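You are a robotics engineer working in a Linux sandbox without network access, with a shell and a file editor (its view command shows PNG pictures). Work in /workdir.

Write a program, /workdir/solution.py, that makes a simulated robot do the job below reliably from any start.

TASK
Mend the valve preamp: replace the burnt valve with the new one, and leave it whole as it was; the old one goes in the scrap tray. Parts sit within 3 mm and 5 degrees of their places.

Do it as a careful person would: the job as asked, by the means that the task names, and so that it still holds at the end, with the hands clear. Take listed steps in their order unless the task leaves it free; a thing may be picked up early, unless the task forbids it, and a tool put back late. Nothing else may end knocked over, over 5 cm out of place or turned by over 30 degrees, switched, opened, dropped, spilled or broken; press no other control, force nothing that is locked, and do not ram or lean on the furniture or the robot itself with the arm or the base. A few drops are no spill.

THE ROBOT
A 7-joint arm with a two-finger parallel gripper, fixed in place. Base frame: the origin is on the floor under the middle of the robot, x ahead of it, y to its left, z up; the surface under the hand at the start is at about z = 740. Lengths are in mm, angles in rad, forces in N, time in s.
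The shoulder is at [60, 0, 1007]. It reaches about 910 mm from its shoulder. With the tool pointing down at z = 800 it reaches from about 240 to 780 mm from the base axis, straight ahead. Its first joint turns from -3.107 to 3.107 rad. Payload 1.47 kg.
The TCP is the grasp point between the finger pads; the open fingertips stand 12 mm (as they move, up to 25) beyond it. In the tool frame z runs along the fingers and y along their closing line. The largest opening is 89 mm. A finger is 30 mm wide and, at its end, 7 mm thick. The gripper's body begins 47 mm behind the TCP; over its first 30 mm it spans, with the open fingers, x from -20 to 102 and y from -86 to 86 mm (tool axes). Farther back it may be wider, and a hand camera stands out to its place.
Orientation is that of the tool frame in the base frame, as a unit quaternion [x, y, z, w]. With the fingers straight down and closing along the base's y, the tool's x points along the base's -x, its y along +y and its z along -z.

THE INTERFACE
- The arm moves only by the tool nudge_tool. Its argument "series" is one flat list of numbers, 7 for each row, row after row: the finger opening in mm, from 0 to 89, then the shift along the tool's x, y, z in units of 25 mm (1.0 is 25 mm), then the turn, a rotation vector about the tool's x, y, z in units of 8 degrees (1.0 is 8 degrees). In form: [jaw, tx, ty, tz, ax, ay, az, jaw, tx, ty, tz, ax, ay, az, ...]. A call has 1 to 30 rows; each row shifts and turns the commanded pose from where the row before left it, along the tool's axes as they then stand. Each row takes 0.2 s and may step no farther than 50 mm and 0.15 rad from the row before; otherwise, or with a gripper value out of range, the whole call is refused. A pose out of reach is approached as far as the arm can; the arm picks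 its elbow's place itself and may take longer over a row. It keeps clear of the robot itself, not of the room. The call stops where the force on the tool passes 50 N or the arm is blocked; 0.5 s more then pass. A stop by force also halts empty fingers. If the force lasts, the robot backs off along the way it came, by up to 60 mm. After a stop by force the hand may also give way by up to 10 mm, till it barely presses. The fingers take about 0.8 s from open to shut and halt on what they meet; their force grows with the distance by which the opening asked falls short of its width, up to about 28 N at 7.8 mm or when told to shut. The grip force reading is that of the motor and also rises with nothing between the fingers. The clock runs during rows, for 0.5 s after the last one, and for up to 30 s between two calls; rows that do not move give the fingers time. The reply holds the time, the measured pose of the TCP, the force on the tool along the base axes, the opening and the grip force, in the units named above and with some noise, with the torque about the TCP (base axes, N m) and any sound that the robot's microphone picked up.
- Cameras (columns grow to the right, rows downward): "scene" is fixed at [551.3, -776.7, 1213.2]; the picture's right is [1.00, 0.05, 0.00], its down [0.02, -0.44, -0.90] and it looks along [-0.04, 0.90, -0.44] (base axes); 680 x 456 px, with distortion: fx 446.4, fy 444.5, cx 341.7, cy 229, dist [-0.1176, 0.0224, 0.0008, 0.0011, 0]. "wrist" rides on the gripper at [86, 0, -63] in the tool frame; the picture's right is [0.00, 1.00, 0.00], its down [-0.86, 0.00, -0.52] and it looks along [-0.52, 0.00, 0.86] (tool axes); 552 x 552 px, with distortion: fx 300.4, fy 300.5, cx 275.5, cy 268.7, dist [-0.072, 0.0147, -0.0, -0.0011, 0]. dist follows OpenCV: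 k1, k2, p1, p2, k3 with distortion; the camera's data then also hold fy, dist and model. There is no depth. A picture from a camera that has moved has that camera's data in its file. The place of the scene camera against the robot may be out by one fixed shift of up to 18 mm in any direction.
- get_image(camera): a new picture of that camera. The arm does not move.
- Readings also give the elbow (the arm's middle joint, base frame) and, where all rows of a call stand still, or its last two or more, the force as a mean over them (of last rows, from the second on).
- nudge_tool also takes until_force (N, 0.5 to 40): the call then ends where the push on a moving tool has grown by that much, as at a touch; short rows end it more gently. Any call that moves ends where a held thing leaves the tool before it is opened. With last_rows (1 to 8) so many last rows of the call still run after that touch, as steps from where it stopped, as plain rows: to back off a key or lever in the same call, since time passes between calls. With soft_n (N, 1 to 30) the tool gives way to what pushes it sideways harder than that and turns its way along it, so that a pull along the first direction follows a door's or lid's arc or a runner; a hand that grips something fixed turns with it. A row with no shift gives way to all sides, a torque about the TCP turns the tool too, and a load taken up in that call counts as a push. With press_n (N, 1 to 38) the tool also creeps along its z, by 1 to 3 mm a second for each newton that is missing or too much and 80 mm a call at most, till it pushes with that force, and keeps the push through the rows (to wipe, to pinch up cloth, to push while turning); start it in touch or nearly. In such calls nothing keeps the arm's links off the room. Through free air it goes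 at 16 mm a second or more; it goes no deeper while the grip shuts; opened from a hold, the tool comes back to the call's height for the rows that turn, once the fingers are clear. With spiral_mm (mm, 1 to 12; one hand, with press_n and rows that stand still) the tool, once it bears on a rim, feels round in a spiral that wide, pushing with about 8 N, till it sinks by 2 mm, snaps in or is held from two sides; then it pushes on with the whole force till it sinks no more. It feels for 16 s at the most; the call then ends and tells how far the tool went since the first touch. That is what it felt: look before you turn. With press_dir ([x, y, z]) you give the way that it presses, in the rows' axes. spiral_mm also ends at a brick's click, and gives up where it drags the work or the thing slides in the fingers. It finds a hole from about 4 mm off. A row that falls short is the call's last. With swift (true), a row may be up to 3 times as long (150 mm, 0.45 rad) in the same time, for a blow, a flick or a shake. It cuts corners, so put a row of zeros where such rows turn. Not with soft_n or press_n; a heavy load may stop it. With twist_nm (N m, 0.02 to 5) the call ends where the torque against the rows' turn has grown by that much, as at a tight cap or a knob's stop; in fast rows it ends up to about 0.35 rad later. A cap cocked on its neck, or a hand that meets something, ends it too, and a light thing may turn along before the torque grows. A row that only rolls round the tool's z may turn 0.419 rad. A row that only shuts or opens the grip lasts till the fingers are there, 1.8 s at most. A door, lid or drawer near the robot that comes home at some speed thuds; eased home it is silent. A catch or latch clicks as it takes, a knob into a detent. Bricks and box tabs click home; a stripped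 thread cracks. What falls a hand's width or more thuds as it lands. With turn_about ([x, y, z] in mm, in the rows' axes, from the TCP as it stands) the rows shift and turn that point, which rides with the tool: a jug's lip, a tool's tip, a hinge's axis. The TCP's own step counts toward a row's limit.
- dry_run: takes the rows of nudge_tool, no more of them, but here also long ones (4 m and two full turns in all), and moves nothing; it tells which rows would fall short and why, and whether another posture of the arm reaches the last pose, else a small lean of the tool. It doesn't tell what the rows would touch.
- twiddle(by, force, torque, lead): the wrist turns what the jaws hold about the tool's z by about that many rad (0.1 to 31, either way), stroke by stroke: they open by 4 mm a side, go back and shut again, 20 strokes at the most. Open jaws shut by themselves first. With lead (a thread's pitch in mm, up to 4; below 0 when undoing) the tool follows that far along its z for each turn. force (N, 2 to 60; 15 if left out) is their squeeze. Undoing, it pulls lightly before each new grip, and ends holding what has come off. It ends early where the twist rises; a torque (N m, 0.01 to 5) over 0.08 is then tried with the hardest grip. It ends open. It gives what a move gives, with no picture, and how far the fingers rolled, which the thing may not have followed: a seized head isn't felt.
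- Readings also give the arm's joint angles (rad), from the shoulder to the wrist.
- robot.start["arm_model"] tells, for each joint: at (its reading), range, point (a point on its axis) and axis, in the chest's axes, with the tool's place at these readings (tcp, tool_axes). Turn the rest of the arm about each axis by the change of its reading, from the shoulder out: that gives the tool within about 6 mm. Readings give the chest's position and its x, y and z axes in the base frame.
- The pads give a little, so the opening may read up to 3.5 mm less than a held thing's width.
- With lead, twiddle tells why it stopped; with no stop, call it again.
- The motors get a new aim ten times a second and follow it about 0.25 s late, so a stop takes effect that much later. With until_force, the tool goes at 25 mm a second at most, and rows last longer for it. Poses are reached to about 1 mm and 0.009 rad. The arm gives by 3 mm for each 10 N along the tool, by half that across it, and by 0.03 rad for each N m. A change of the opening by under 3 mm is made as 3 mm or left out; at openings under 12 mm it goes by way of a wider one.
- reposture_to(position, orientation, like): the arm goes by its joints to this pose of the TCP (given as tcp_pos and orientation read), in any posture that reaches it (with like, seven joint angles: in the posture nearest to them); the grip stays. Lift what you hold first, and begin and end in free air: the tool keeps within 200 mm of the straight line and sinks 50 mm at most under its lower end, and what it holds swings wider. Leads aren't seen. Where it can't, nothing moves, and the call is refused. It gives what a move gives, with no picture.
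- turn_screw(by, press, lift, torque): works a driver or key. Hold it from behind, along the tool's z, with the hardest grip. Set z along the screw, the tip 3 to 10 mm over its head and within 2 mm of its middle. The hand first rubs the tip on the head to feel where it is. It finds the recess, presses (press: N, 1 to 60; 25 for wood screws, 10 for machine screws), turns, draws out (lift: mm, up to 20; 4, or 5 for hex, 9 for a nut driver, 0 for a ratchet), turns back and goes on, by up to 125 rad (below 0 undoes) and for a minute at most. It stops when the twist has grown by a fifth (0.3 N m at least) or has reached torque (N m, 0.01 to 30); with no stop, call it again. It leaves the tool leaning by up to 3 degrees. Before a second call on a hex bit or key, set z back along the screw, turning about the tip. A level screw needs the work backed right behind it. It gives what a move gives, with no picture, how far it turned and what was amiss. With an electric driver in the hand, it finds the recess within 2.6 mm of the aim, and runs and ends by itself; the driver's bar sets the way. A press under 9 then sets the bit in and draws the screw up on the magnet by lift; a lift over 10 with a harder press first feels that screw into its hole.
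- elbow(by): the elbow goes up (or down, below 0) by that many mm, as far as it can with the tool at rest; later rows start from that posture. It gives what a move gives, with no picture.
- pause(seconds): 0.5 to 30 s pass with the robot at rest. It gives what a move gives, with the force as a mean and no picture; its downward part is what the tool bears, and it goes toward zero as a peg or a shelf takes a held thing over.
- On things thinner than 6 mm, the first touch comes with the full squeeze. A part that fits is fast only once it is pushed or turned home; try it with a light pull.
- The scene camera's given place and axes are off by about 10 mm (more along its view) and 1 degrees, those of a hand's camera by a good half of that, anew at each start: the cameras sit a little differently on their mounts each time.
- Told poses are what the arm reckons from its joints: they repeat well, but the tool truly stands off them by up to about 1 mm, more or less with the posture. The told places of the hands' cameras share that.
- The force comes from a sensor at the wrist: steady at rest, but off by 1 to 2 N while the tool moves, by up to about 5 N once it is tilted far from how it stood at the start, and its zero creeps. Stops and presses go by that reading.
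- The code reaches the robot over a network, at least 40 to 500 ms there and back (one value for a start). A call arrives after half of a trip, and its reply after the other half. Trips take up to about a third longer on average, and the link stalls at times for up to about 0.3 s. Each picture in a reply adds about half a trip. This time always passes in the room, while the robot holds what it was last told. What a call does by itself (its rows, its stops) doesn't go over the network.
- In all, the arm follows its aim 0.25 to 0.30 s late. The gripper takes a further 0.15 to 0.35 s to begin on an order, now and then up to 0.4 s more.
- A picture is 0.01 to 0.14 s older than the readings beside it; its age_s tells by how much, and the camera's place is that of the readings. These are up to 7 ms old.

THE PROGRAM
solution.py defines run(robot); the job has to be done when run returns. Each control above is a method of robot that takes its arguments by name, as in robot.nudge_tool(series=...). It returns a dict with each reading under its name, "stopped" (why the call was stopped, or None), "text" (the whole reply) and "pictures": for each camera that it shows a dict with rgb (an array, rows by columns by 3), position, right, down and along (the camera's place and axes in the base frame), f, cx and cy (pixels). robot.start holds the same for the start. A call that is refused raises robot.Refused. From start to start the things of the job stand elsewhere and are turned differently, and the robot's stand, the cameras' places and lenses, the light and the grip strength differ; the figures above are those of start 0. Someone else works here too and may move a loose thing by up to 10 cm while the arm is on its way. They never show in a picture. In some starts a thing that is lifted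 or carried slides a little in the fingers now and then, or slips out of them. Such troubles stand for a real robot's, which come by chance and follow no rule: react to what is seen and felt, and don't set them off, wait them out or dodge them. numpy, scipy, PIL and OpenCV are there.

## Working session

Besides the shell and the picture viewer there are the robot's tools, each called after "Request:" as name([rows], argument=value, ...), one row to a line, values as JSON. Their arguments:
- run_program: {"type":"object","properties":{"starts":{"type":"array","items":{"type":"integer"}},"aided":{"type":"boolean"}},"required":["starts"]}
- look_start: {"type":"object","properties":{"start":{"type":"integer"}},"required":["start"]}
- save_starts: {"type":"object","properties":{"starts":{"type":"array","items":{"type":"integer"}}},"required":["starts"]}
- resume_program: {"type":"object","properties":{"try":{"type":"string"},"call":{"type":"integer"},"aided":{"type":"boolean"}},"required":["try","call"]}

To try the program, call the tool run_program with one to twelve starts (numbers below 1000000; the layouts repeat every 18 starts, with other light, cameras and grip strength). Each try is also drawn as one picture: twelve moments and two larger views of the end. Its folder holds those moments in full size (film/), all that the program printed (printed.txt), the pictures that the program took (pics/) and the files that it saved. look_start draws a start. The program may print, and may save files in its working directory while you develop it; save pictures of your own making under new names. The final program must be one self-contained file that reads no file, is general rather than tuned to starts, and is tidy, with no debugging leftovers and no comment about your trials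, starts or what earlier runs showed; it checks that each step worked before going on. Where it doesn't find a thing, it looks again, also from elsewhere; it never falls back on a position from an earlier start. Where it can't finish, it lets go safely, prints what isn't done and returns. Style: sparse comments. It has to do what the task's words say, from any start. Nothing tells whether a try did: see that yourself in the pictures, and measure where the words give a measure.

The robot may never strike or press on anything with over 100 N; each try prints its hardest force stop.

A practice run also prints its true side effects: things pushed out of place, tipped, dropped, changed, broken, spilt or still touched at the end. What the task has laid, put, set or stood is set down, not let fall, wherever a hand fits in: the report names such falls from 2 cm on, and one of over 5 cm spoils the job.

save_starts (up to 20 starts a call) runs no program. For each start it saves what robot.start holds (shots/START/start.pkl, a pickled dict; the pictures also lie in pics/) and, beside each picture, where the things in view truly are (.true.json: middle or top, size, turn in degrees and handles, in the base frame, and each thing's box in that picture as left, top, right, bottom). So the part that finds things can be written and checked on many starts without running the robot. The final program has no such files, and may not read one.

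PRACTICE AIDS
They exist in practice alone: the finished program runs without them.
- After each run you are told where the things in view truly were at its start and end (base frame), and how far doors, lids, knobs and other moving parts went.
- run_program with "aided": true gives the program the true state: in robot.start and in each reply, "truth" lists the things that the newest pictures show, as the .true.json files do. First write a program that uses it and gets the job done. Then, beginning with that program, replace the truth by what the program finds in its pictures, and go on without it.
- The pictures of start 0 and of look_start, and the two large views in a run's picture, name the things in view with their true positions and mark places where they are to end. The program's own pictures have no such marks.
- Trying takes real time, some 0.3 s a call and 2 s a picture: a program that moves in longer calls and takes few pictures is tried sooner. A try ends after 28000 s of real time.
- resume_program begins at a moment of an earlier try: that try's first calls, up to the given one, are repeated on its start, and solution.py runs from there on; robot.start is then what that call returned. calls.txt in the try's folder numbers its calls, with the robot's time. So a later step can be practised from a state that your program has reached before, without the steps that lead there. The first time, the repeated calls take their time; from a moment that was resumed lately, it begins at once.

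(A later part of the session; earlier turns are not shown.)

View /workdir/m.png

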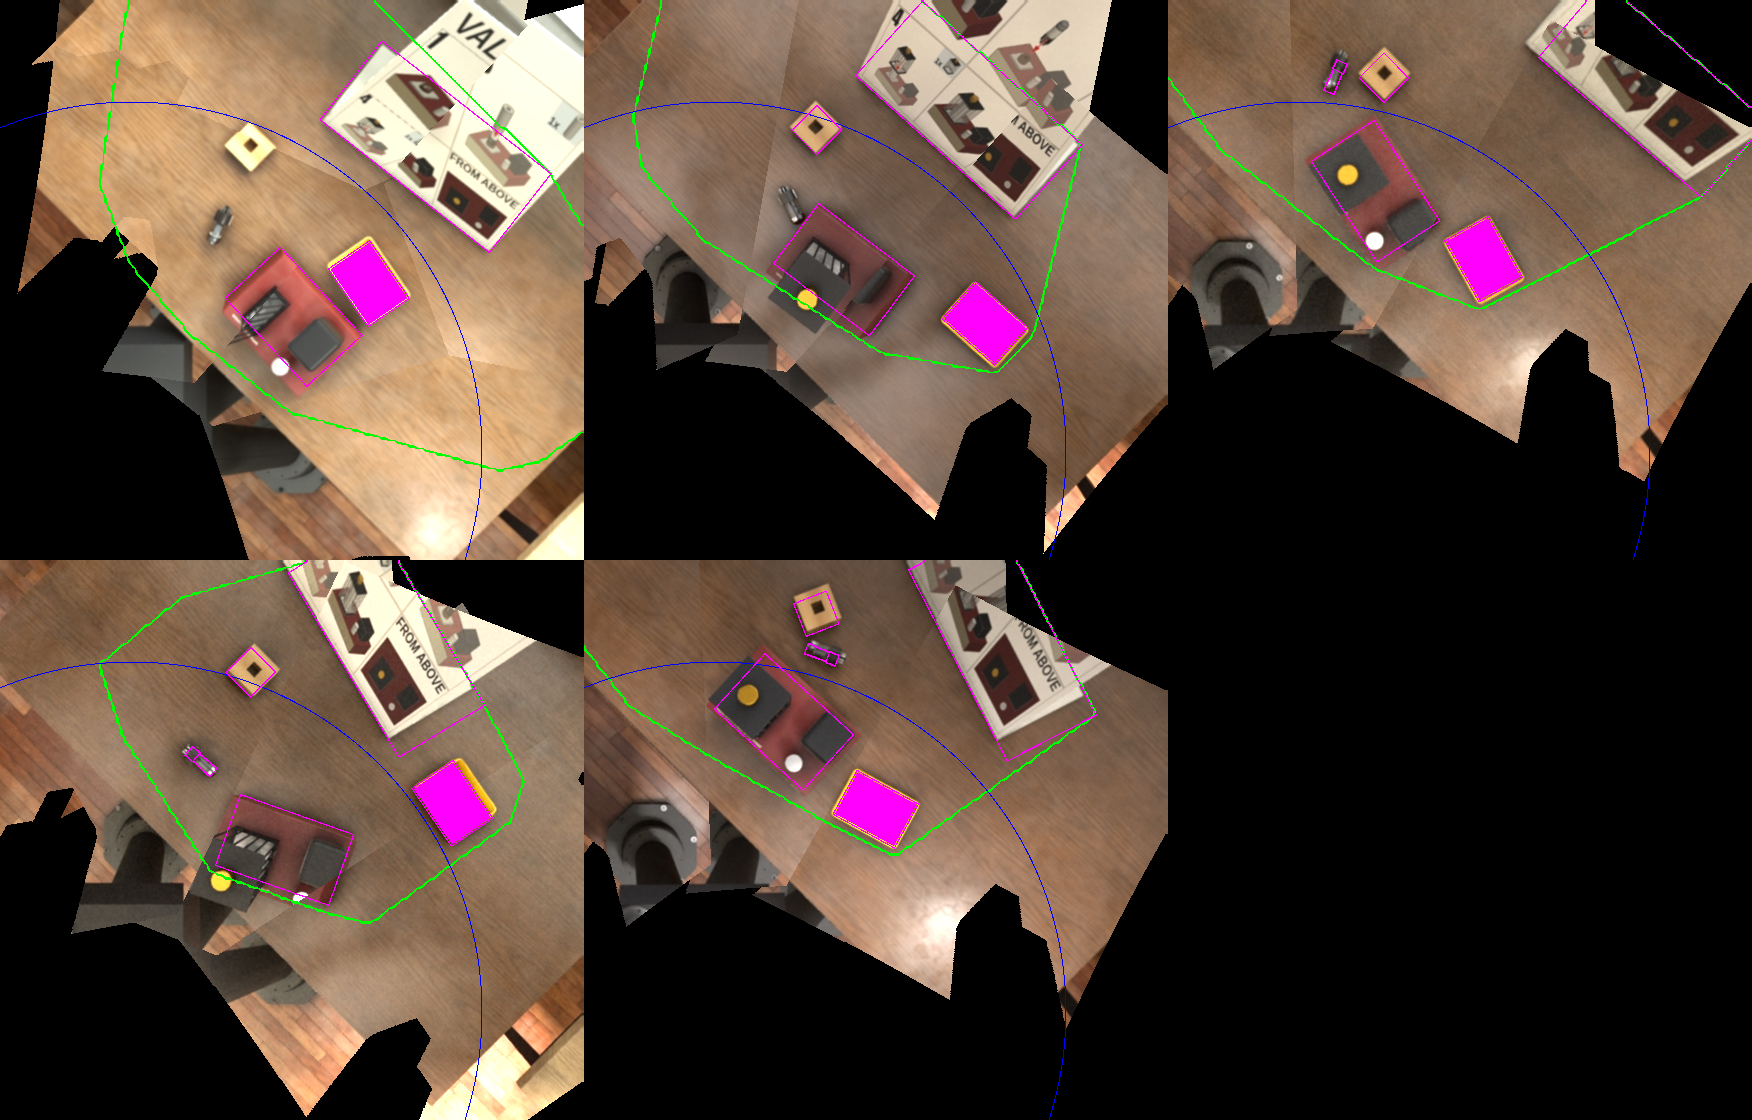

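```bash
cd /workdir; ls; ls dev; wc -l dev/p*.py; cat dev/build.sh; cat dev/p0_head.py dev/p1_kin.py dev/p2_geo.py
```

```text
__pycache__
dev
m.png
m2.png
m_scene0.png
m_scene1.png
m_wrist0.png
m_wrist1.png
pics
runs
shots
solution.py
start0
_core.py
base0.py
build.sh
core.py
data.py
final.py
handpic.py
mont.py
p0_head.py
p1_kin.py
p2_geo.py
p3_view.py
p4_fit.py
p4b_find.py
p5_arm.py
p6_job.py
p9_dev.py
rl.py
sum.sh
survey_run.py
t1.py
t10.py
t11.py
t12.py
t13.py
t14.py
t15.py
t15b.py
t16.py
t17.py
t18.py
t19.py
t2.py
t20.py
t3.py
t4.py
t5.py
t6.py
t7.py
t8.py
t9.py
   83 dev/p0_head.py
   59 dev/p1_kin.py
  109 dev/p2_geo.py
   65 dev/p3_view.py
  202 dev/p4_fit.py
  187 dev/p4b_find.py
  182 dev/p5_arm.py
  552 dev/p6_job.py
   71 dev/p9_dev.py
 1510 total
#!/bin/bash
cd /workdir/dev
python3 - "$@" <<'P'
import sys
parts=['p0_head','p1_kin','p2_geo','p3_view','p4_fit','p4b_find','p5_arm','p6_job']
src='\n\n\n'.join(open(p+'.py').read().strip('\n') for p in parts)+'\n'
open('final.py','w').write(src)
open('/workdir/solution.py','w').write(src+(open('p9_dev.py').read() if 'final' not in sys.argv else ''))
P
python3 -m pyflakes final.py 2>/dev/null || python3 -m py_compile /workdir/solution.py
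"""Replace the burnt valve of the preamp. Lengths in mm, angles in rad, base frame."""
from itertools import combinations, product

import cv2
import numpy as np
from scipy import ndimage, optimize
from scipy.spatial.transform import Rotation

TABLE = 740.0
UP = np.array([0.0, 0.0, 1.0])
DOWN = np.diag([-1.0, 1.0, -1.0])
rad = np.radians


class Trouble(Exception):
    """A step did not work out."""


class NoWay(Trouble):
    """No grasp serves both the place a thing is at and the place it is to go to."""


def unit(v):
    v = np.asarray(v, float)
    return v / np.linalg.norm(v, axis=-1, keepdims=True)


def turn(vector):
    return Rotation.from_rotvec(vector).as_matrix()


def turn_of(matrix):
    return Rotation.from_matrix(matrix).as_rotvec()


def rx(angle):
    return turn([angle, 0, 0])


def ry(angle):
    return turn([0, angle, 0])


def rz(angle):
    return turn([0, 0, angle])


def wrap(angle, period=2 * np.pi):
    return (angle + period / 2) % period - period / 2


def ramp(x, low, high):
    return np.clip((x - low) / (high - low), 0, 1)


def heading(v):
    return np.arctan2(v[1], v[0])


def pose(position=(0, 0, 0), rotation=None):
    T = np.eye(4)
    T[:3, 3] = position
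    if rotation is not None:
        T[:3, :3] = rotation
    return T


def inverse(T):
    return pose(-T[:3, :3].T @ T[:3, 3], T[:3, :3].T)


def carry(T, points):
    return np.asarray(points, float) @ T[:3, :3].T + T[:3, 3]


def shifted(T, by):
    return pose(T[:3, 3] + by, T[:3, :3])


def apart(A, B):
    return np.linalg.norm(A[:3, 3] - B[:3, 3])


# ---------------------------------------------------------------- kinematics

class Kinematics:
    def __init__(self, start):
        model = start["arm_model"]
        chest = pose(start["chest position"], np.array(start["chest axes"]).T)
        self.at = np.array(model["at"])
        self.low, self.high = np.array(model["range"]).T
        self.points = carry(chest, model["point"])
        self.axes = unit(np.array(model["axis"]) @ chest[:3, :3].T)
        self.tool = chest @ pose(model["tcp"], turn(turn_of(np.array(model["tool_axes"]).T)))
        self.shoulder = self.points[1]

    def forward(self, q):
        """Tool poses, joint points and joint axes for rows of joint angles."""
        n = len(q)
        R, t = np.tile(np.eye(3), (n, 1, 1)), np.zeros((n, 3))
        points, axes = np.empty((n, 7, 3)), np.empty((n, 7, 3))
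        for j in range(7):
            points[:, j], axes[:, j] = R @ self.points[j] + t, R @ self.axes[j]
            R = R @ turn(np.outer(q[:, j] - self.at[j], self.axes[j]))
            t = points[:, j] - R @ self.points[j]
        T = np.tile(np.eye(4), (n, 1, 1))
        T[:, :3, :3], T[:, :3, 3] = R, t
        return T @ self.tool, points, axes

    def solve(self, targets, seeds=None):
        """Elbow-up postures for tool poses, and how awkward each is (inf: out of reach)."""
        targets = np.asarray(targets)
        n = len(targets)
        if seeds is None:
            wrist = targets[:, :3, 3] - 240 * targets[:, :3, 2] - self.shoulder
            q = np.tile([0.0, 0.1, 0.0, 1.7, 0.0, 1.3, 0.0], (n, 1))
            q[:, 0] = heading(wrist.T)
        else:
            q = np.array(np.broadcast_to(seeds, (n, 7)))
        for i in range(30):
            T, points, axes = self.forward(q)
            error = np.hstack([(targets[:, :3, 3] - T[:, :3, 3]) / 300,
                               turn_of(targets[:, :3, :3] @ T[:, :3, :3].transpose(0, 2, 1))])
            if i == 0 and seeds is None:
                local = T[:, :3, :3].transpose(0, 2, 1) @ targets[:, :3, :3]
                q[:, 6] = np.arctan2(local[:, 1, 0] - local[:, 0, 1], local[:, 0, 0] + local[:, 1, 1])
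                continue
            J = np.concatenate([np.cross(axes, T[:, None, :3, 3] - points) / 300, axes], 2)
            J[:, 2] = 0
            normal = J @ J.transpose(0, 2, 1) + np.eye(7) * 2e-3
            step = np.linalg.solve(normal, J @ error[..., None])[..., 0]
            q += step / np.maximum(1, np.abs(step).max(1, keepdims=True) / 0.5)
            q[:, :6] = np.clip(q[:, :6], self.low[:6], self.high[:6])
            q[:, 6] = wrap(q[:, 6])
        room = np.minimum(q - self.low, self.high - q).min(1)
        stretch = np.linalg.norm(points[:, 5] - self.shoulder, axis=1)
        cost = (np.maximum(0, 0.7 - room) * 3 + np.maximum(0, stretch - 640) / 40
                + np.maximum(0, 0.6 - np.abs(q[:, 5])) * 3 + np.maximum(0, np.abs(q[:, 4]) - 1.0))
        cost[(np.linalg.norm(error, axis=1) > 4e-3) | (room < 0.15)] = np.inf
        return q, cost


# ---------------------------------------------------------------- shapes

class Solid:
    """A box, or a cylinder along z, in the frame of the thing that it belongs to."""

    def __init__(self, low, high, is_round=False):
        self.centre = (np.array(low, float) + high) / 2
        self.half = np.abs(np.array(high, float) - low) / 2
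        self.is_round = is_round

    def distance(self, points):
        d = np.abs(points - self.centre)
        if self.is_round:
            d = np.stack([np.hypot(d[..., 0], d[..., 1]) - self.half[0], d[..., 2] - self.half[2]], -1)
        else:
            d = d - self.half
        return np.linalg.norm(np.maximum(d, 0), axis=-1) + np.minimum(d.max(-1), 0)

    def hides(self, eye, points, grow=0.0):
        """Which of the sight lines from the eye to the points run through the solid."""
        o, d, half = eye - self.centre, points - eye + 1e-9, self.half + grow
        a, b = (-half - o) / d, (half - o) / d
        enter, leave = np.minimum(a, b).max(1), np.maximum(a, b).min(1)
        if self.is_round:
            dd, od = (d[:, :2] ** 2).sum(1), d[:, :2] @ o[:2]
            root = np.sqrt(np.maximum(od ** 2 - dd * (o[:2] @ o[:2] - half[0] ** 2), 0))
            enter, leave = np.maximum(enter, (-od - root) / dd), np.minimum(leave, (-od + root) / dd)
        return np.maximum(enter, 0) < np.minimum(leave, 1)

    def skin(self, spacing):
        """Points all over the surface."""
        lines = [np.linspace(-h, h, int(np.ceil(2 * h / spacing)) + 1) for h in self.half]
        if self.is_round:
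            a = np.linspace(0, 2 * np.pi, max(8, int(6.3 * self.half[0] / spacing)), endpoint=False)
            ring = self.half[0] * np.c_[np.cos(a), np.sin(a), 0 * a]
            points = np.vstack([ring + z * UP for z in lines[2]] + [[self.half * UP, -self.half * UP]])
        else:
            points = np.stack(np.meshgrid(*lines), -1).reshape(-1, 3)
            points = points[(np.abs(points) > self.half - 1e-6).any(1)]
        return points + self.centre


def block(width, depth, z0, z1, x=0.0, y=0.0):
    return Solid([x - width / 2, y - depth / 2, z0], [x + width / 2, y + depth / 2, z1])


def drum(diameter, z0, z1, x=0.0, y=0.0):
    r = diameter / 2
    return Solid([x - r, y - r, z0], [x + r, y + r, z1], True)


# Origins: the preamp's on the table under the socket, with its front toward -y; a valve's under
# the middle of its base, with the stripe toward -y; the leaflet's at its lower edge.
VALVE = [drum(20, -13.5, 0), drum(32, 0, 20), drum(29, 20, 66)]
SOLIDS = {
    "preamp": [block(240, 150, 0, 53, 50, 12), block(60, 72, 53, 104, 121, 37), drum(28, 53, 90, 110, -30),
               block(66, 66, 53, 60), drum(36, 60, 75)],
    "cage": [block(81, 81, 0, 100), drum(26, 100, 122)],
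    "can": [drum(41, 0, 87)],
    "old valve": VALVE,
    "new valve": VALVE,
    "holder": [block(70, 70, 0, 22)],
    "tray": [block(140, 100, 0, 4), block(140, 4, 0, 25, 0, 48), block(140, 4, 0, 25, 0, -48),
             block(4, 100, 0, 25, 68), block(4, 100, 0, 25, -68)],
    "leaflet": [block(430, 200 - 20 * k, 45 * k, 45 * k + 45, 0, 100 + 10 * k) for k in range(6)],
}
COVER = {**SOLIDS, "cage": [block(81, 81, 97, 100), drum(26, 100, 122)]}
OWN_COVER = {**SOLIDS, "cage": [block(79, 79, 0, 100), drum(25.5, 108.7, 120)],
             "old valve": VALVE[1:2], "new valve": VALVE[1:2], "leaflet": []}
SEAT = {"cage": 54.0, "can": 60.0, "old valve": 75.0, "new valve": 75.0}


def finger_length(opening):
    """How far the fingertips stand beyond the TCP."""
    return np.interp(opening, [0, 20, 30, 40, 50, 60, 70, 80, 89], [24.5, 24.8, 24.3, 23.3, 21.9, 20, 17.7, 14.9, 12])


def finger_solids(opening):
    tip, y = finger_length(opening), opening / 2
    parts = [(15, 7, 15, 0), (15, 17, 42, 15), (15, 25, 62, 42), (9, 52, 105, 68)]
    return [Solid([-x, side * y, tip - far], [x, side * (y + thick), tip - near])
            for side in (-1, 1) for x, thick, far, near in parts]


PALM = [Solid([-26, -57, -100], [35, 57, -47]), Solid([-39, -57, -195], [40, 57, -100]),
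        Solid([-60, -22, -140], [-30, 22, -90]), Solid([76, -18, -115], [114, 18, -60]),
        Solid([40, -8, -150], [80, 8, -100]), drum(84, -305, -195)]
PALM_POINTS = np.vstack([s.skin(26) for s in PALM])


def gap(points, things, table=True):
    """Distance of each point from the table and the things."""
    d = points[..., 2] - TABLE + (0 if table else 1000)
    for name, T in things.items():
        local = carry(inverse(T), points)
        near = np.linalg.norm(local, axis=-1) < (520 if name in ("preamp", "leaflet") else 280)
        for solid in SOLIDS[name]:
            d[near] = np.minimum(d[near], solid.distance(local[near]))
    return d


def spread(poses, points):
    return points @ poses[:, :3, :3].transpose(0, 2, 1) + poses[:, None, :3, 3]


def without(things, *names):
    return {name: T for name, T in things.items() if name not in names}
```

```bash
cd /workdir; cat dev/p3_view.py dev/p4_fit.py
```

```text
# ---------------------------------------------------------------- pictures

def nudged(T, step):
    """T after a shift and a turn along its own axes."""
    return T @ pose(step[:3], turn(step[3:]))


class View:
    """One picture with its camera. The mount is the correction of the camera's told place."""

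    def __init__(self, picture, tool=None, opening=89.0):
        self.rgb = np.asarray(picture["rgb"], np.float32)
        axes = np.array([picture["right"], picture["down"], picture["along"]]).T
        self.told = pose(picture["position"], turn(turn_of(axes)))
        self.mount = np.zeros(6)
        self.focal = np.array([picture["f"], picture.get("fy", picture["f"])])
        self.middle = np.array([picture["cx"], picture["cy"]])
        self.dist = np.array(picture.get("dist", np.zeros(5)), float)
        self.tool, self.opening = tool, opening
        self.size = np.array(self.rgb.shape[1::-1])
        self.smooth = cv2.GaussianBlur(self.rgb, (0, 0), 0.7)

    @property
    def camera(self):
        return nudged(self.told, self.mount)

    @property
    def eye(self):
        return self.camera[:3, 3]

    def pixels(self, points, camera=None):
        p = carry(inverse(self.camera if camera is None else camera), points)
        depth = np.maximum(p[..., 2], 1e-3)
        x, y = np.clip(p[..., 0] / depth, -1.6, 1.6), np.clip(p[..., 1] / depth, -1.6, 1.6)
        k1, k2, p1, p2, k3 = self.dist
        r2 = x * x + y * y
        k = 1 + r2 * (k1 + r2 * (k2 + r2 * k3))
        bent = np.stack([x * k + 2 * p1 * x * y + p2 * (r2 + 2 * x * x),
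                         y * k + p1 * (r2 + 2 * y * y) + 2 * p2 * x * y], -1)
        return bent * self.focal + self.middle

    def sample(self, image, pixels):
        flat = pixels.reshape(-1, 2).astype(np.float32)
        padded = np.zeros((-(-len(flat) // 1024) * 1024, 2), np.float32)
        padded[:len(flat)] = flat
        values = cv2.remap(image, padded.reshape(-1, 1024, 2), None, cv2.INTER_LINEAR, borderMode=cv2.BORDER_REPLICATE)
        return values.reshape((-1,) + image.shape[2:])[:len(flat)].reshape(pixels.shape[:-1] + image.shape[2:])

    def shows(self, points, things, margin=2.0):
        """Which points lie in the picture, hidden neither by the hand nor by the things."""
        uv = self.pixels(points)
        seen = ((uv > 3) & (uv < self.size - 4)).all(1)
        groups = [(T, COVER[name], margin) for name, T in things.items()]
        if self.tool is not None:
            groups.append((self.tool, finger_solids(self.opening) + PALM[:1], margin))
        for T, solids, grow in groups:
            back = inverse(T)
            eye, local = carry(back, self.eye), carry(back, points[seen])
            hidden = np.zeros(len(local), bool)
            for solid in solids:
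                hidden |= solid.hides(eye, local, grow)
            seen[seen] = ~hidden
        return seen


# ---------------------------------------------------------------- fitting outlines

# How the colour changes across an edge, from outside to inside.
ANY = np.zeros(3)
LIGHT = np.array([1.0, 1.0, 1.0]) / 3
DARK = -LIGHT
RED = np.array([1.0, -2.0, 1.0]) * 0.6
YELLOW = np.array([0.4, 0.6, -1.0]) * 0.7
BLACK = np.array([-1.2, -0.2, 0.7])


def edge(points, along, inward, cue, weight):
    """Rows of point, tangent, way to the inside, cue and weight."""
    n = len(points)
    return np.hstack([points] + [np.broadcast_to(v, (n, 3)) for v in (along, inward, cue)] + [np.full((n, 1), weight)])


def rim(width, depth, z, cue, x=0.0, y=0.0, weight=1.0, n=12, inward=None):
    sides = []
    for k in range(4):
        out, along = rz(k * np.pi / 2)[:, :2].T
        half, length = (width / 2, depth) if k % 2 == 0 else (depth / 2, width)
        points = [x, y, z] + half * out + np.outer(np.linspace(-0.42, 0.42, n) * length, along)
        sides.append(edge(points, along, -out if inward is None else inward, cue, weight))
    return np.vstack(sides)


def ring(diameter, z, cue, x=0.0, y=0.0, weight=1.0, n=32, inward=None):
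    a = np.linspace(0, 2 * np.pi, n, endpoint=False)
    out = np.c_[np.cos(a), np.sin(a), 0 * a]
    return edge([x, y, z] + out * diameter / 2, np.cross(UP, out), -out if inward is None else inward, cue, weight)


def flanks(eye, diameter, z0, z1, cue, weight=1.0, n=8):
    """Where the sight lines graze a cylinder."""
    off = np.arccos(min(1, diameter / 2 / (np.hypot(*eye[:2]) + 1e-6)))
    sides = [rz(heading(eye) + side * off)[:, 0] for side in (-1, 1)]
    return np.vstack([edge(out * diameter / 2 + np.outer(np.linspace(z0, z1, n), UP), UP, -out, cue, weight)
                      for out in sides])


def dome(eye, diameter, z, cue, weight=1.0):
    sight = eye - z * UP
    sine = diameter / 2 / np.linalg.norm(sight)
    sight = unit(sight)
    first = unit(np.cross(sight, [0.3, 0.5, 0.1]))
    out = turn(np.outer(np.linspace(0, 2 * np.pi, 36, endpoint=False), sight)) @ first
    normal = out * np.sqrt(1 - sine ** 2) + sight * sine
    rows = edge(z * UP + normal * diameter / 2, np.cross(sight, out), -out, cue, weight)
    return rows[normal[:, 2] > 0.05]


def shoulder(eye, diameter, z, radius, cue):
    """Where the sight lines graze the rounded upper edge of a cylinder."""
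    rows = ring(diameter - 2 * radius, z - radius, cue)
    out, sight = -rows[:, 6:9], eye - rows[:, :3]
    slope = np.arctan2(-(out * sight).sum(1), sight[:, 2])[:, None]
    rows[:, :3] += radius * (out * np.cos(slope) + UP * np.sin(slope))
    return rows[(slope[:, 0] > -0.1) & (slope[:, 0] < 1.5)]


def cage_outline(eye):
    roof, foot = rim(80.6, 80.6, 100, DARK), rim(81.2, 81.2, 0.6, DARK, weight=0.7, inward=UP)
    facing = ((eye - roof[:, :3]) * roof[:, 6:9]).sum(1) < 0
    roof[facing, 2] = 97.8
    corners = sorted((rz(k * np.pi / 2) @ [39.6, 39.6, 0] for k in range(4)),
                     key=lambda corner: wrap(heading(corner - eye) - heading(-eye)))
    posts = [edge(corner + np.outer(np.linspace(12, 90, 10), UP), UP, -corner, DARK, 0.7) for corner in corners[::3]]
    return np.vstack([roof, foot[facing], *posts, shoulder(eye, 26, 122, 2.5, YELLOW),
                      ring(25.8, 108.7, YELLOW, weight=0.5, inward=UP)])


def valve_outline(eye):
    return np.vstack([ring(32, 0, BLACK, n=40, inward=UP), ring(32, 20, BLACK, weight=0.5, inward=-UP),
                      flanks(eye, 32, 2, 18, BLACK), flanks(eye, 29, 24, 50, DARK, 0.4), dome(eye, 29, 51.5, DARK, 0.6)])


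OUTLINES = {
    "preamp": lambda eye: np.vstack([rim(239.6, 149.3, 53, ANY, 50, 12.1, 0.3, 20),
                                     ring(27.6, 90, LIGHT, 110, -30, 0.5)]),
    "plate": lambda eye: rim(71, 71, 56.9, LIGHT, n=16),
    "socket": lambda eye: np.vstack([ring(35.9, 75.3, ANY), ring(20.4, 75.3, DARK)]),
    "cage": cage_outline,
    "can": lambda eye: np.vstack([ring(41, 87, LIGHT, n=40), ring(13.5, 87, DARK, n=20),
                                  flanks(eye, 41, 4, 80, ANY, 0.3), ring(41, 0, ANY, weight=0.3, inward=UP)]),
    "old valve": valve_outline,
    "new valve": valve_outline,
    "holder": lambda eye: np.vstack([rim(70.3, 70.3, 23, LIGHT), rim(21.4, 21.4, 23, DARK, n=4)]),
    "tray": lambda eye: rim(140, 100, 24.5, YELLOW),
    "leaflet": lambda eye: np.vstack(
        [edge(np.linspace([-200, 1, 3], [200, 1, 3], 30), [1, 0, 0], LEAN, LIGHT, 1)]
        + [edge([x, 0, 0] + np.outer(np.arange(10, 200, 12), LEAN), LEAN, [-x, 0, 0], LIGHT, 1) for x in (-210, 210)]),
}
LEAN = unit([0, 134, 265])
OWNER = {"plate": "preamp", "socket": "preamp"}


def trace(view, rows, T, reach):
    """Look across each edge point for the edge. Returns the place found, the way across and the trust."""
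    points = carry(T, rows[:, :3])
    uv = view.pixels(points)
    along = unit(view.pixels(points + 0.2 * rows[:, 3:6] @ T[:3, :3].T) - uv + 1e-9)
    inward = view.pixels(points + 0.2 * rows[:, 6:9] @ T[:3, :3].T) - uv
    across = along[:, ::-1] * [1, -1]
    across *= np.where((across * inward).sum(1) < 0, -1, 1)[:, None]
    t = np.arange(-reach - 1, reach + 1.1, 0.5)
    probes = uv[:, None, None] + t[:, None, None] * across[:, None, None] + np.array([-1.5, 0, 1.5])[:, None] * along[:, None, None]
    profile = view.sample(view.smooth, probes).mean(2)
    level = ndimage.uniform_filter1d(profile, 13, axis=1, mode="nearest")[:, 1:-1]
    slope = profile[:, 2:] - profile[:, :-2]
    cue = rows[:, None, 9:12]

    def strength(change):
        return np.where(cue.any(2), (change * cue).sum(2), np.linalg.norm(change, axis=2) / 1.7)

    s = strength(slope / (level + 12))
    peaks = (s[:, 1:-1] >= s[:, :-2]) & (s[:, 1:-1] > s[:, 2:]) & (s[:, 1:-1] > 0.012)
    trust = np.where(peaks, s[:, 1:-1] / (np.abs(s[:, 1:-1]) + 0.06), 0)
    k = (trust * np.exp(-(t[2:-2] / reach) ** 2)).argmax(1)
    i = np.arange(len(k))
    sharp = strength(slope / (level[i, k + 1][:, None] + 12))
    k2 = np.clip(k + np.argmax([sharp[i, k + d] for d in range(3)], 0), 1, sharp.shape[1] - 2)
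    a, b, c = (sharp[i, k2 + d] for d in (-1, 0, 1))
    offset = t[1:-1][k2] + 0.5 * np.clip((a - c) / np.minimum(2 * (a - 2 * b + c), -1e-6), -1, 1)
    return uv + offset[:, None] * across, across, trust[i, k]


def visible_outline(view, name, T, things):
    rows = OUTLINES[name](carry(inverse(T), view.eye))
    points = carry(T, rows[:, :3])
    seen = view.shows(points, without(things, name, OWNER.get(name, name)))
    eye = carry(inverse(T), view.eye)
    for solid in OWN_COVER[OWNER.get(name, name)]:
        seen &= ~solid.hides(eye, rows[:, :3], -0.35)
    return rows[seen]


def fit(parts, views, things, frame, slack, reaches=(10, 7, 5, 3, 2.5, 2), mount_slack=0.0):
    """Move the parts as one body, within the slack along the frame's axes, till their outlines match the views.

    Returns the motion and the share of the outline that was found. With mount_slack the views' mount is fitted too.
    """
    slack = np.r_[slack, np.broadcast_to(mount_slack, 6)]
    free = np.flatnonzero(slack)
    x = np.zeros(12)
    mounts = [view.mount for view in views]

    def motion(x):
        return nudged(frame, x[:6]) @ inverse(frame)

    share = 0.0
    for reach in reaches:
        moved = {name: motion(x) @ T for name, T in parts.items()}
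        around = {**things, **{name: T for name, T in moved.items() if name in SOLIDS}}
        found = []
        for view, mount in zip(views, mounts):
            view.mount = mount + x[6:]
            for name, T in moved.items():
                rows = visible_outline(view, name, T, around)
                if len(rows):
                    found.append((view, mount, carry(parts[name], rows[:, :3]), *trace(view, rows, T, reach), rows[:, 12]))
        if sum(len(f[2]) for f in found) < 10:
            return np.eye(4), 0.0

        def misses(x):
            M = motion(x)
            return np.concatenate([((view.pixels(carry(M, points), nudged(view.told, mount + x[6:])) - uv) * across).sum(1)
                                   for view, mount, points, uv, across, _, _ in found])

        trust, weight = (np.concatenate([f[k] for f in found]) for k in (5, 6))
        r = misses(x)
        J = np.array([misses(x + 1e-3 * slack * (np.arange(12) == k)) - r for k in free]).T / 1e-3
        step = np.zeros(len(free))
        for scale in reach * np.array([1, 0.6, 0.4, 0.3, 0.3]):
            w = trust * weight / (1 + ((r + J @ step) / scale) ** 2) ** 2 / (0.5 + scale) ** 2
            step = -np.linalg.solve(J.T @ (J * w[:, None]) + np.eye(len(free)), J.T @ (w * r) + x[free] / slack[free])
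        x[free] += step * slack[free]
        share = np.average(np.minimum(trust / 0.45, 1) * (np.abs(r + J @ step) < 1.3), weights=weight)
    for view, mount in zip(views, mounts):
        view.mount = mount + x[6:]
    return motion(x), share


FLAT = [10, 10, 0, 0, 0, 0.15]


def stripe_angle(view, T, things):
    """By how much a valve's white stripe is turned from where its pose has it, and how sure that is."""
    eye = carry(inverse(T), view.eye)
    angles = heading(eye) + rad(np.arange(-80, 80.1, 0.5))
    out = 16.9 * np.c_[np.cos(angles), np.sin(angles), 0 * angles]
    points = carry(T, out[:, None] + np.outer(np.arange(4, 17), UP))
    seen = view.shows(points.reshape(-1, 3), things).reshape(points.shape[:2]).mean(1) > 0.8
    seen &= (out @ eye > 16.9 ** 2)
    light = np.percentile(view.sample(view.smooth, view.pixels(points)).min(2), 40, axis=1)
    inside = ndimage.uniform_filter1d(light, 15)
    beside = np.maximum(np.roll(inside, 27), np.roll(inside, -27))
    contrast = np.log((inside + 6) / (beside + 6)) * ndimage.minimum_filter1d(seen, 61, mode="constant")
    k = contrast.argmax()
    near = slice(max(k - 24, 0), k + 25)
    lit = ramp(light[near], beside[k], 0.3 * beside[k] + 0.7 * inside[k] + 1e-3) + 1e-9
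    return wrap(np.average(angles[near], weights=lit) + np.pi / 2), contrast[k]
```

```bash
cd /workdir; cat dev/p4b_find.py dev/p5_arm.py
```

```text
# ---------------------------------------------------------------- finding things

def free_pixels(view, things, grow=5):
    """Mask of the picture without the hand and the things."""
    mask = np.ones(view.rgb.shape[:2], np.uint8)
    groups = [(T, SOLIDS[name]) for name, T in things.items()]
    if view.tool is not None:
        groups.append((view.tool, finger_solids(view.opening) + PALM[:1]))
    for T, solids in groups:
        for solid in solids:
            points = carry(T, solid.skin(max(8, solid.half.max() / 6)))
            points = points[(points - view.eye) @ view.camera[:3, 2] > 10]
            if len(points):
                cv2.fillConvexPoly(mask, cv2.convexHull(view.pixels(points).astype(np.int32)), 0)
    return cv2.erode(mask, np.ones((2 * grow + 1,) * 2, np.uint8)).astype(np.float32)


def colours(view):
    """Lightness, warmth (red over blue) and pinkness (the lack of green) of each pixel."""
    r, g, b = np.log(view.smooth + 6).transpose(2, 0, 1)
    return (r + g + b) / 3, r - b, r + b - 2 * g


def wood_pink(views):
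    """The table's pinkness: the commonest in these pictures."""
    values = np.concatenate([cv2.blur(colours(view)[2], (7, 7))[free_pixels(view, {}) > 0] for view in views])
    counts, bounds = np.histogram(values, 160, (-0.4, 0.4))
    return bounds[ndimage.gaussian_filter1d(counts.astype(float), 3).argmax()]


def cues(view, wood, things):
    """Maps, from 0 to 1, of how each pixel differs from the table around it."""
    light, warm, pink = colours(view)
    pink = pink - wood
    red, yellow = ramp(pink, 0.2, 0.4), ramp(-pink, 0.33, 0.55)
    soft = cv2.GaussianBlur(light, (0, 0), 1.2)
    rough = cv2.blur(np.hypot(*np.gradient(soft)), (5, 5))
    table = ramp(np.abs(cv2.blur(pink, (7, 7))), 0.12, 0.06) * ramp(rough, 0.055, 0.03)
    free = free_pixels(view, things)
    plain = table * free + 1e-4
    plain *= ramp(warm - np.average(warm, weights=plain), -0.25, -0.1) + 1e-4
    width = int(np.clip(120 * view.focal[0] / (view.eye[2] - TABLE), 60, 400))

    def blur(image):
        return cv2.blur(cv2.blur(image, (width, width)), (width, width))

    light, warm = (image - blur(image * plain) / blur(plain) for image in (light, warm))
    grey, dark = ramp(-warm, 0.08, 0.2) * (1 - red), ramp(-light, 0.25, 0.6)
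    maps = dict(red=red, yellow=yellow, grey=grey, dark=dark, table=table * ramp(-warm, 0.25, 0.15),
                tan=ramp(light, 0.15, 0.4) * (1 - grey) * (1 - yellow), pale=grey * (1 - dark),
                rough=ramp(rough, 0.025, 0.07), matt=grey * ramp(rough, 0.07, 0.03) * ramp(light, 0.3, 0.1),
                glass=ramp(-warm - light, 0.1, 0.45) * ramp(rough, 0.02, 0.05), plain=1 - np.maximum(red, yellow))
    return {name: image.astype(np.float32) for name, image in maps.items()}, free


def patch(cue, z, width, depth, x=0.0, y=0.0, band=None, wanted=True):
    return cue, z, np.array([width, depth]) / 2, np.array([x, y]), band, wanted


def around(cue, z, width, depth, band, x=0.0, y=0.0):
    return patch(cue, z, width + 2 * band, depth + 2 * band, x, y, band, False)


LYING = pose([-26, 0, 16.4], ry(rad(91.7)) @ rz(np.pi))
# For each look: the grid's pitch, its symmetry, and what shows at which height.
LOOKS = {
    "preamp": (6, 1, [patch("red", 54, 232, 142, 50, 12, band=22), around("red", 40, 256, 166, 24, 50, 12),
                      patch("red", 54, 30, 130, 62, 12), patch("grey", 104, 44, 54, 120, 37),
                      patch("grey", 91, 16, 16, 110, -30)]),
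    "cage": (3, 4, [patch("yellow", 122, 15, 15), patch("grey", 101, 72, 72, band=16),
                    around("yellow", 122, 40, 40, 12), around("grey", 101, 90, 90, 10)]),
    "can": (2, 4, [patch("pale", 86, 30, 30, band=6), patch("dark", 86, 8, 8), around("pale", 86, 46, 46, 8)]),
    "valve": (3, 1, [patch("glass", 18, 40, 20, 14), patch("grey", 22, 56, 16, 2), patch("dark", 22, 14, 24, -17),
                     patch("table", 5, 124, 80, band=12), around("grey", 15, 88, 42, 10)]),
    "near valve": (1.5, 1, [patch("matt", 28, 12, 20, -16), patch("rough", 20, 8, 16, -32), patch("grey", 20, 20, 9, 11),
                            patch("rough", 22, 12, 20, 29), around("grey", 16, 84, 38, 8),
                            patch("grey", 16, 9, 6, -34, 16, wanted=False), patch("grey", 16, 9, 6, -34, -16, wanted=False)]),
    "holder": (3, 4, [patch("tan", 22, 62, 62, band=12), patch("tan", 22, 14, 14, wanted=False),
                      around("tan", 22, 80, 80, 14)]),
    "tray": (4, 2, [patch("yellow", 15, 130, 90), around("yellow", 15, 156, 116, 16)]),
    "leaflet": (6, 1, [patch("red", 64, 116, 30, 134, 32), patch("red", 58, 100, 12, 0, 29),
                       patch("plain", 12, 400, 10, 0, 6), patch("plain", 118, 400, 10, 0, 60),
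                       patch("table", 0, 400, 30, 0, -35), patch("pale", 14, 400, 10, 0, 7)]),
}


class Chart:
    """The views' cue maps, laid out on a level grid."""

    def __init__(self, views, wood, things, centre, radius, pitch):
        self.views, self.maps = views, [cues(view, wood, things) for view in views]
        line = np.arange(-radius, radius + 1, pitch)
        self.grid = np.stack(np.meshgrid(centre[0] + line, centre[1] + line), -1)

    def layer(self, cue, z, unseen=0.25):
        total, count = unseen * 1e-3, 1e-3
        for view, (maps, free) in zip(self.views, self.maps):
            uv = view.pixels(np.dstack([self.grid, np.full(self.grid.shape[:2], z)]))
            seen = view.sample(free, uv) * ((uv > 0) & (uv < view.size - 1)).all(2)
            total, count = total + seen * view.sample(maps[cue], uv), count + seen
        return (total / count).astype(np.float32)


def candidates(look, views, wood, things, centre, radius, floor=TABLE, count=4):
    """The best places on a level floor for a look, with their scores."""
    pitch, symmetry, patches = LOOKS[look]
    extent = max(np.linalg.norm(half + np.abs(at)) for _, _, half, at, _, _ in patches)
    chart = Chart(views, wood, things, centre, radius + extent, pitch)
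    layers = [chart.layer(cue, floor + z) for cue, z, *_ in patches]
    line = np.arange(-int(extent / pitch) - 1, int(extent / pitch) + 2) * pitch
    offsets = np.stack(np.meshgrid(line, line), -1)
    yaws = np.arange(0, 2 * np.pi / symmetry, min(rad(15), 2 * pitch / extent))
    scores = np.ones((len(yaws),) + layers[0].shape, np.float32)
    for score, yaw in zip(scores, yaws):
        for layer, (_, _, half, at, band, wanted) in zip(layers, patches):
            depth = (half - np.abs(offsets @ rz(yaw)[:2, :2] - at)).min(2)
            kernel = ramp(depth, -pitch / 2, pitch / 2) * (ramp(band - depth, -pitch / 2, pitch / 2) if band else 1)
            mean = cv2.filter2D(layer, -1, (kernel / kernel.sum()).astype(np.float32))
            score *= 0.05 + 0.95 * (mean if wanted else 1 - mean)
    scores *= np.linalg.norm(chart.grid - centre[:2], axis=2) < radius
    found = []
    for _ in range(count):
        k, i, j = np.unravel_index(scores.argmax(), scores.shape)
        found.append((scores[k, i, j] ** (1 / len(patches)), pose([*chart.grid[i, j], floor], rz(yaws[k]))))
        alike = np.abs(wrap(yaws - yaws[k], 2 * np.pi / symmetry)) < 0.8
        scores[alike] *= np.linalg.norm(chart.grid - chart.grid[i, j], axis=2) > extent / 2
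    return found


def table_map(views, wood, things):
    """Grid of places, and how far each lies inside the bare table top. Only there do the views' grains coincide."""
    pitch = 4
    chart = Chart(views, wood, things, np.array([60.0, 0.0]), 900, pitch)
    points = np.dstack([chart.grid, np.full(chart.grid.shape[:2], TABLE)])
    grains = []
    for view, (_, free) in zip(views, chart.maps):
        uv = view.pixels(points)
        seen = (view.sample(free, uv) > 0.99) & ((uv > 2) & (uv < view.size - 3)).all(2)
        seen = (seen & (((points - view.eye) ** 2).sum(2) < 1500 * (view.eye[2] - TABLE))).astype(np.float32)
        light = np.log(view.sample(view.smooth, uv).mean(2) + 6) * seen
        fine, coarse = (cv2.GaussianBlur(light, (0, 0), s) / (cv2.GaussianBlur(seen, (0, 0), s) + 1e-4) for s in (0.75, 3))
        grains.append((np.clip(fine - coarse, -0.05, 0.05), seen))
    total, count = 0, 1e-6
    for (a, seen_a), (b, seen_b) in combinations(grains, 2):
        both = seen_a * seen_b
        ab, aa, bb, share = (cv2.blur(image * both, (15, 15)) for image in (a * b, a * a, b * b, 1))
        weight = both * (share > 0.5)
        total, count = total + weight * ab / np.sqrt(np.abs(aa * bb) + 1e-12), count + weight
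    under = gap(points + 2 * UP, without(things, "leaflet"), table=False)
    sure = ndimage.distance_transform_edt((total / count > 0.55) | (under < 60)) * pitch > 45
    labels, _ = ndimage.label(sure)
    sure = np.isin(labels, np.setdiff1d(labels[under < 0], 0)) | (gap(points + 2 * UP, things, table=False) < 0)
    inside = np.zeros(sure.shape, np.uint8)
    cv2.fillConvexPoly(inside, cv2.convexHull(cv2.findNonZero(sure.astype(np.uint8))), 1)
    return points[::2, ::2], (ndimage.distance_transform_edt(inside) * pitch)[::2, ::2]


def agree(views, wood, P):
    """The hand camera's mount and the preamp's pose that suit all views of the closed preamp, and how well."""
    loose = np.array([6, 6, 9, 0.015, 0.015, 0.015])
    knob = (SEAT["cage"] + 122) * UP
    sightings = []
    for view in views:
        view.mount = np.zeros(6)
        if view.shows(carry(P, [knob]), {}, 8)[0]:
            (score, T), = candidates("cage", [view], wood, {}, P[:2, 3], 50, TABLE + SEAT["cage"], 1)
            if score > 0.6:
                sightings.append((view, view.pixels(carry(T, 122 * UP))))

    def misses(x):
        place = carry(P, knob) + [*x[6:], 0]
        return np.concatenate([(view.pixels(place, nudged(view.told, x[:6] * loose)) - uv) / 3 for view, uv in sightings]
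                              + [x[:6] / 2, x[6:] / 30])

    x = optimize.least_squares(misses, np.zeros(8), loss="soft_l1").x
    rng = np.random.default_rng(0)
    for attempt in range(12):
        for view in views:
            view.mount = (x[:6] + rng.normal(size=6) * 0.05 * attempt) * loose
        T = shifted(P, [*x[6:], 0])
        for names, reaches in ((["cage"], (14, 10, 6, 4)), (["cage", "preamp"], (8, 5, 3, 2, 2))):
            things = {"preamp": T, "cage": shifted(T, SEAT["cage"] * UP)}
            motion, share = fit({name: things[name] for name in names}, views, things, T, FLAT, reaches, loose)
            T = motion @ T
        if share > 0.7:
            break
    return share, views[0].mount, T
# ---------------------------------------------------------------- the arm

class Arm:
    def __init__(self, robot):
        self.robot = robot
        self.kin = Kinematics(robot.start)
        self.things = {}
        self.held = None
        self.in_hand = None
        self.mount = np.zeros(6)
        self.sounds = ""
        self.note(robot.start)
        self.aim = self.tool.copy()
        self.jaw = 89.0
        picture = robot.start["pictures"]["wrist"]
        self.told_lens = inverse(self.tool) @ View(picture).told

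    @property
    def lens(self):
        return nudged(self.told_lens, self.mount)

    def note(self, reply):
        self.reply = reply
        self.tool = pose(reply["tcp_pos"], Rotation.from_quat(reply["orientation"]).as_matrix())
        self.joints = np.array(reply["joint angles"])
        self.width = reply["width"]
        self.force = np.array(reply["force"])
        self.sounds += str(reply.get("heard") or "")
        if reply["stopped"]:
            self.aim = self.tool.copy()
        return reply["stopped"]

    def picture(self, camera="wrist"):
        picture = self.robot.get_image(camera=camera)["pictures"][camera]
        if camera != "wrist":
            return View(picture)
        view = View(picture, self.tool, self.width)
        view.mount = self.mount
        return view

    def line(self, goal, step=35.0, **options):
        """Move straight to a pose. Returns why it stopped, if it did."""
        shift, spin = goal[:3, 3] - self.aim[:3, 3], turn_of(self.aim[:3, :3].T @ goal[:3, :3])
        n = int(max(1, np.ceil(np.linalg.norm(shift) / step), np.ceil(np.linalg.norm(spin) / 0.1)))
        rows = [[self.jaw, *((self.aim[:3, :3] @ turn(spin * i / n)).T @ shift / n / 25), *(spin / n / rad(8))]
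                for i in range(n)]
        self.aim = goal.copy()
        for i in range(0, n, 30):
            stopped = self.note(self.robot.nudge_tool(series=np.ravel(rows[i:i + 30]).tolist(), **options))
            if stopped:
                return stopped
        return None

    def settle(self, goal, within=0.4):
        """Move to a pose in free air and take out the arm's own error."""
        self.line(goal, 20)
        for _ in range(4):
            if apart(self.tool, goal) < within:
                break
            self.line(pose(self.aim[:3, 3] + 0.8 * (goal[:3, 3] - self.tool[:3, 3]), goal[:3, :3]))

    def grip(self, opening):
        self.jaw = float(opening)
        self.note(self.robot.nudge_tool(series=[self.jaw, 0, 0, 0, 0, 0, 0]))

    def clearance(self, q, opening, things, load=None):
        """Least gap of the fingers, and of the rest of the arm with its load, at each posture."""
        T, joints, _ = self.kin.forward(np.asarray(q))
        fingers = np.vstack([s.skin(15) for s in finger_solids(opening)])
        body = PALM_POINTS if load is None else np.vstack([PALM_POINTS, load])
        along = np.linspace(0, 1, 7)[:, None]
        links = np.concatenate([joints[:, a, None] * (1 - along) + joints[:, b, None] * along
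                                for a, b in ((1, 3), (3, 5))], 1)
        rest = np.minimum(gap(spread(T, body), things).min(1), gap(links, things).min(1) - 75)
        return gap(spread(T, fingers), things).min(1), rest

    def load(self):
        if self.held:
            return carry(self.in_hand, np.vstack([s.skin(18) for s in SOLIDS[self.held]]))
        return None

    def route(self, goal, q):
        """Heights by which to rise before and to come down after the sweep of the joints."""
        opening = max(self.width, self.jaw)
        ends = self.clearance([self.joints, q], opening, self.things, self.load())
        need = np.minimum(np.minimum(*ends) - 3, 30)
        rises = [0, 40, 80, 130, 190, 260]
        starts = [shifted(self.aim, h * UP) for h in rises]
        goals = [shifted(goal, h * UP) for h in rises]
        qa, ca = self.kin.solve(starts, self.joints)
        qb, cb = self.kin.solve(goals, q)
        qa[0], ca[0] = self.joints, 0
        s = np.linspace(0, 1, 25)[:, None]
        wanted = np.interp(s[:, 0], [0, 0.25, 0.75, 1], [need[0], 30, 30, need[1]])
        if apart(self.aim, goal) < 100:
            wanted = np.minimum(wanted, need.max())
        best = None
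        for i, j in sorted(np.ndindex(6, 6), key=sum):
            if np.isfinite(ca[i] + cb[j]):
                gaps = np.minimum(*self.clearance(qa[i] * (1 - s) + qb[j] * s, opening, self.things, self.load()))
                spare = (gaps - wanted).min()
                if spare >= 0:
                    return starts[i], goals[j], qb[j]
                if gaps.min() > min(8, need.min()) and (best is None or spare > best[0]):
                    best = spare, starts[i], goals[j], qb[j]
        if best is None:
            raise Trouble("no free way for the arm")
        return best[1:]

    def travel(self, goal, q=None):
        if q is None:
            (q,), (cost,) = self.kin.solve([goal])
            if not np.isfinite(cost):
                raise Trouble("a place is out of reach")
        start, end, q_end = self.route(goal, q)
        if apart(start, self.aim) > 1:
            self.expect(self.line(start))
        q_start = self.joints.copy()
        legs = int(np.ceil(np.abs(q_end - q_start)[:6].max() / 1.1 + 1e-6))
        for k in range(1, legs + 1):
            like = q_start + (q_end - q_start) * k / legs
            self.sweep(end if k == legs else self.kin.forward(like[None])[0][0], like)
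        if apart(end, goal) > 1:
            self.expect(self.line(goal))

    def sweep(self, goal, like):
        try:
            reply = self.robot.reposture_to(position=goal[:3, 3].tolist(), like=like.tolist(),
                                            orientation=Rotation.from_matrix(goal[:3, :3]).as_quat().tolist())
        except self.robot.Refused:
            for T in self.kin.forward(np.linspace(self.joints, like, 5)[1:-1])[0]:
                self.expect(self.line(T))
            self.expect(self.line(goal))
        else:
            self.aim = goal.copy()
            self.expect(self.note(reply))

    def check_load(self):
        if self.held and self.width < WIDTH[self.held] - 6:
            raise Trouble(f"the {self.held} has left the hand")

    def expect(self, stopped):
        self.check_load()
        if stopped:
            raise Trouble("the arm was stopped: " + stopped)

    def viewpoint(self, target, azimuth, pitch, distance):
        """Tool pose for the camera to look at a point along an azimuth, pitched under the horizon."""
        along = self.lens[:3, 2]
        R = rz(azimuth) @ ry(pitch - np.arctan2(along[2], -along[0])) @ DOWN
        return pose(target - distance * R @ along - R @ self.lens[:3, 3], R)

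    def look(self, target, distance, pitches=(90, 75, 60, 45), azimuth=None, sector=np.pi, things=None, aim=0.0):
        """Take the handiest free view of a point, from within a sector of azimuths if given."""
        target = np.asarray(target, float)
        azimuths = (azimuth or 0.0) + np.linspace(-sector, sector, 2 * int(sector / 0.27) + 3)
        options = [(a, k, extra) for a in azimuths for k in range(len(pitches)) for extra in (0, 50, 110)]
        poses = np.array([self.viewpoint(target, a, rad(pitches[k]), distance + extra) for a, k, extra in options])
        q, cost = self.kin.solve(poses)
        cost += [0.5 * k + extra / 40 + aim * abs(a - azimuths.mean()) for a, k, extra in options]
        cost += 0.15 * np.abs(q - self.joints).max(1)
        blockers = self.things if things is None else things
        around = target + np.array([[0, 0, 0], [30, 0, 0], [-30, 0, 0], [0, 30, 0], [0, -30, 0]])
        best = None
        for i in np.argsort(cost):
            if not np.isfinite(cost[i]) or (best and cost[i] > best[0]):
                break
            if np.min(self.clearance(q[i:i + 1], max(self.width, self.jaw), self.things, self.load())) < 25:
                continue
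            eye = (poses[i] @ self.lens)[:3, 3]
            hidden = np.zeros(len(around), bool)
            for name, T in blockers.items():
                for solid in SOLIDS[name]:
                    hidden |= solid.hides(carry(inverse(T), eye), carry(inverse(T), around))
            if best is None or cost[i] + 2 * hidden.sum() < best[0]:
                best = cost[i] + 2 * hidden.sum(), i
        if best is None:
            raise Trouble("no free place to look from")
        self.travel(poses[best[1]], q[best[1]])
        return self.picture()
```

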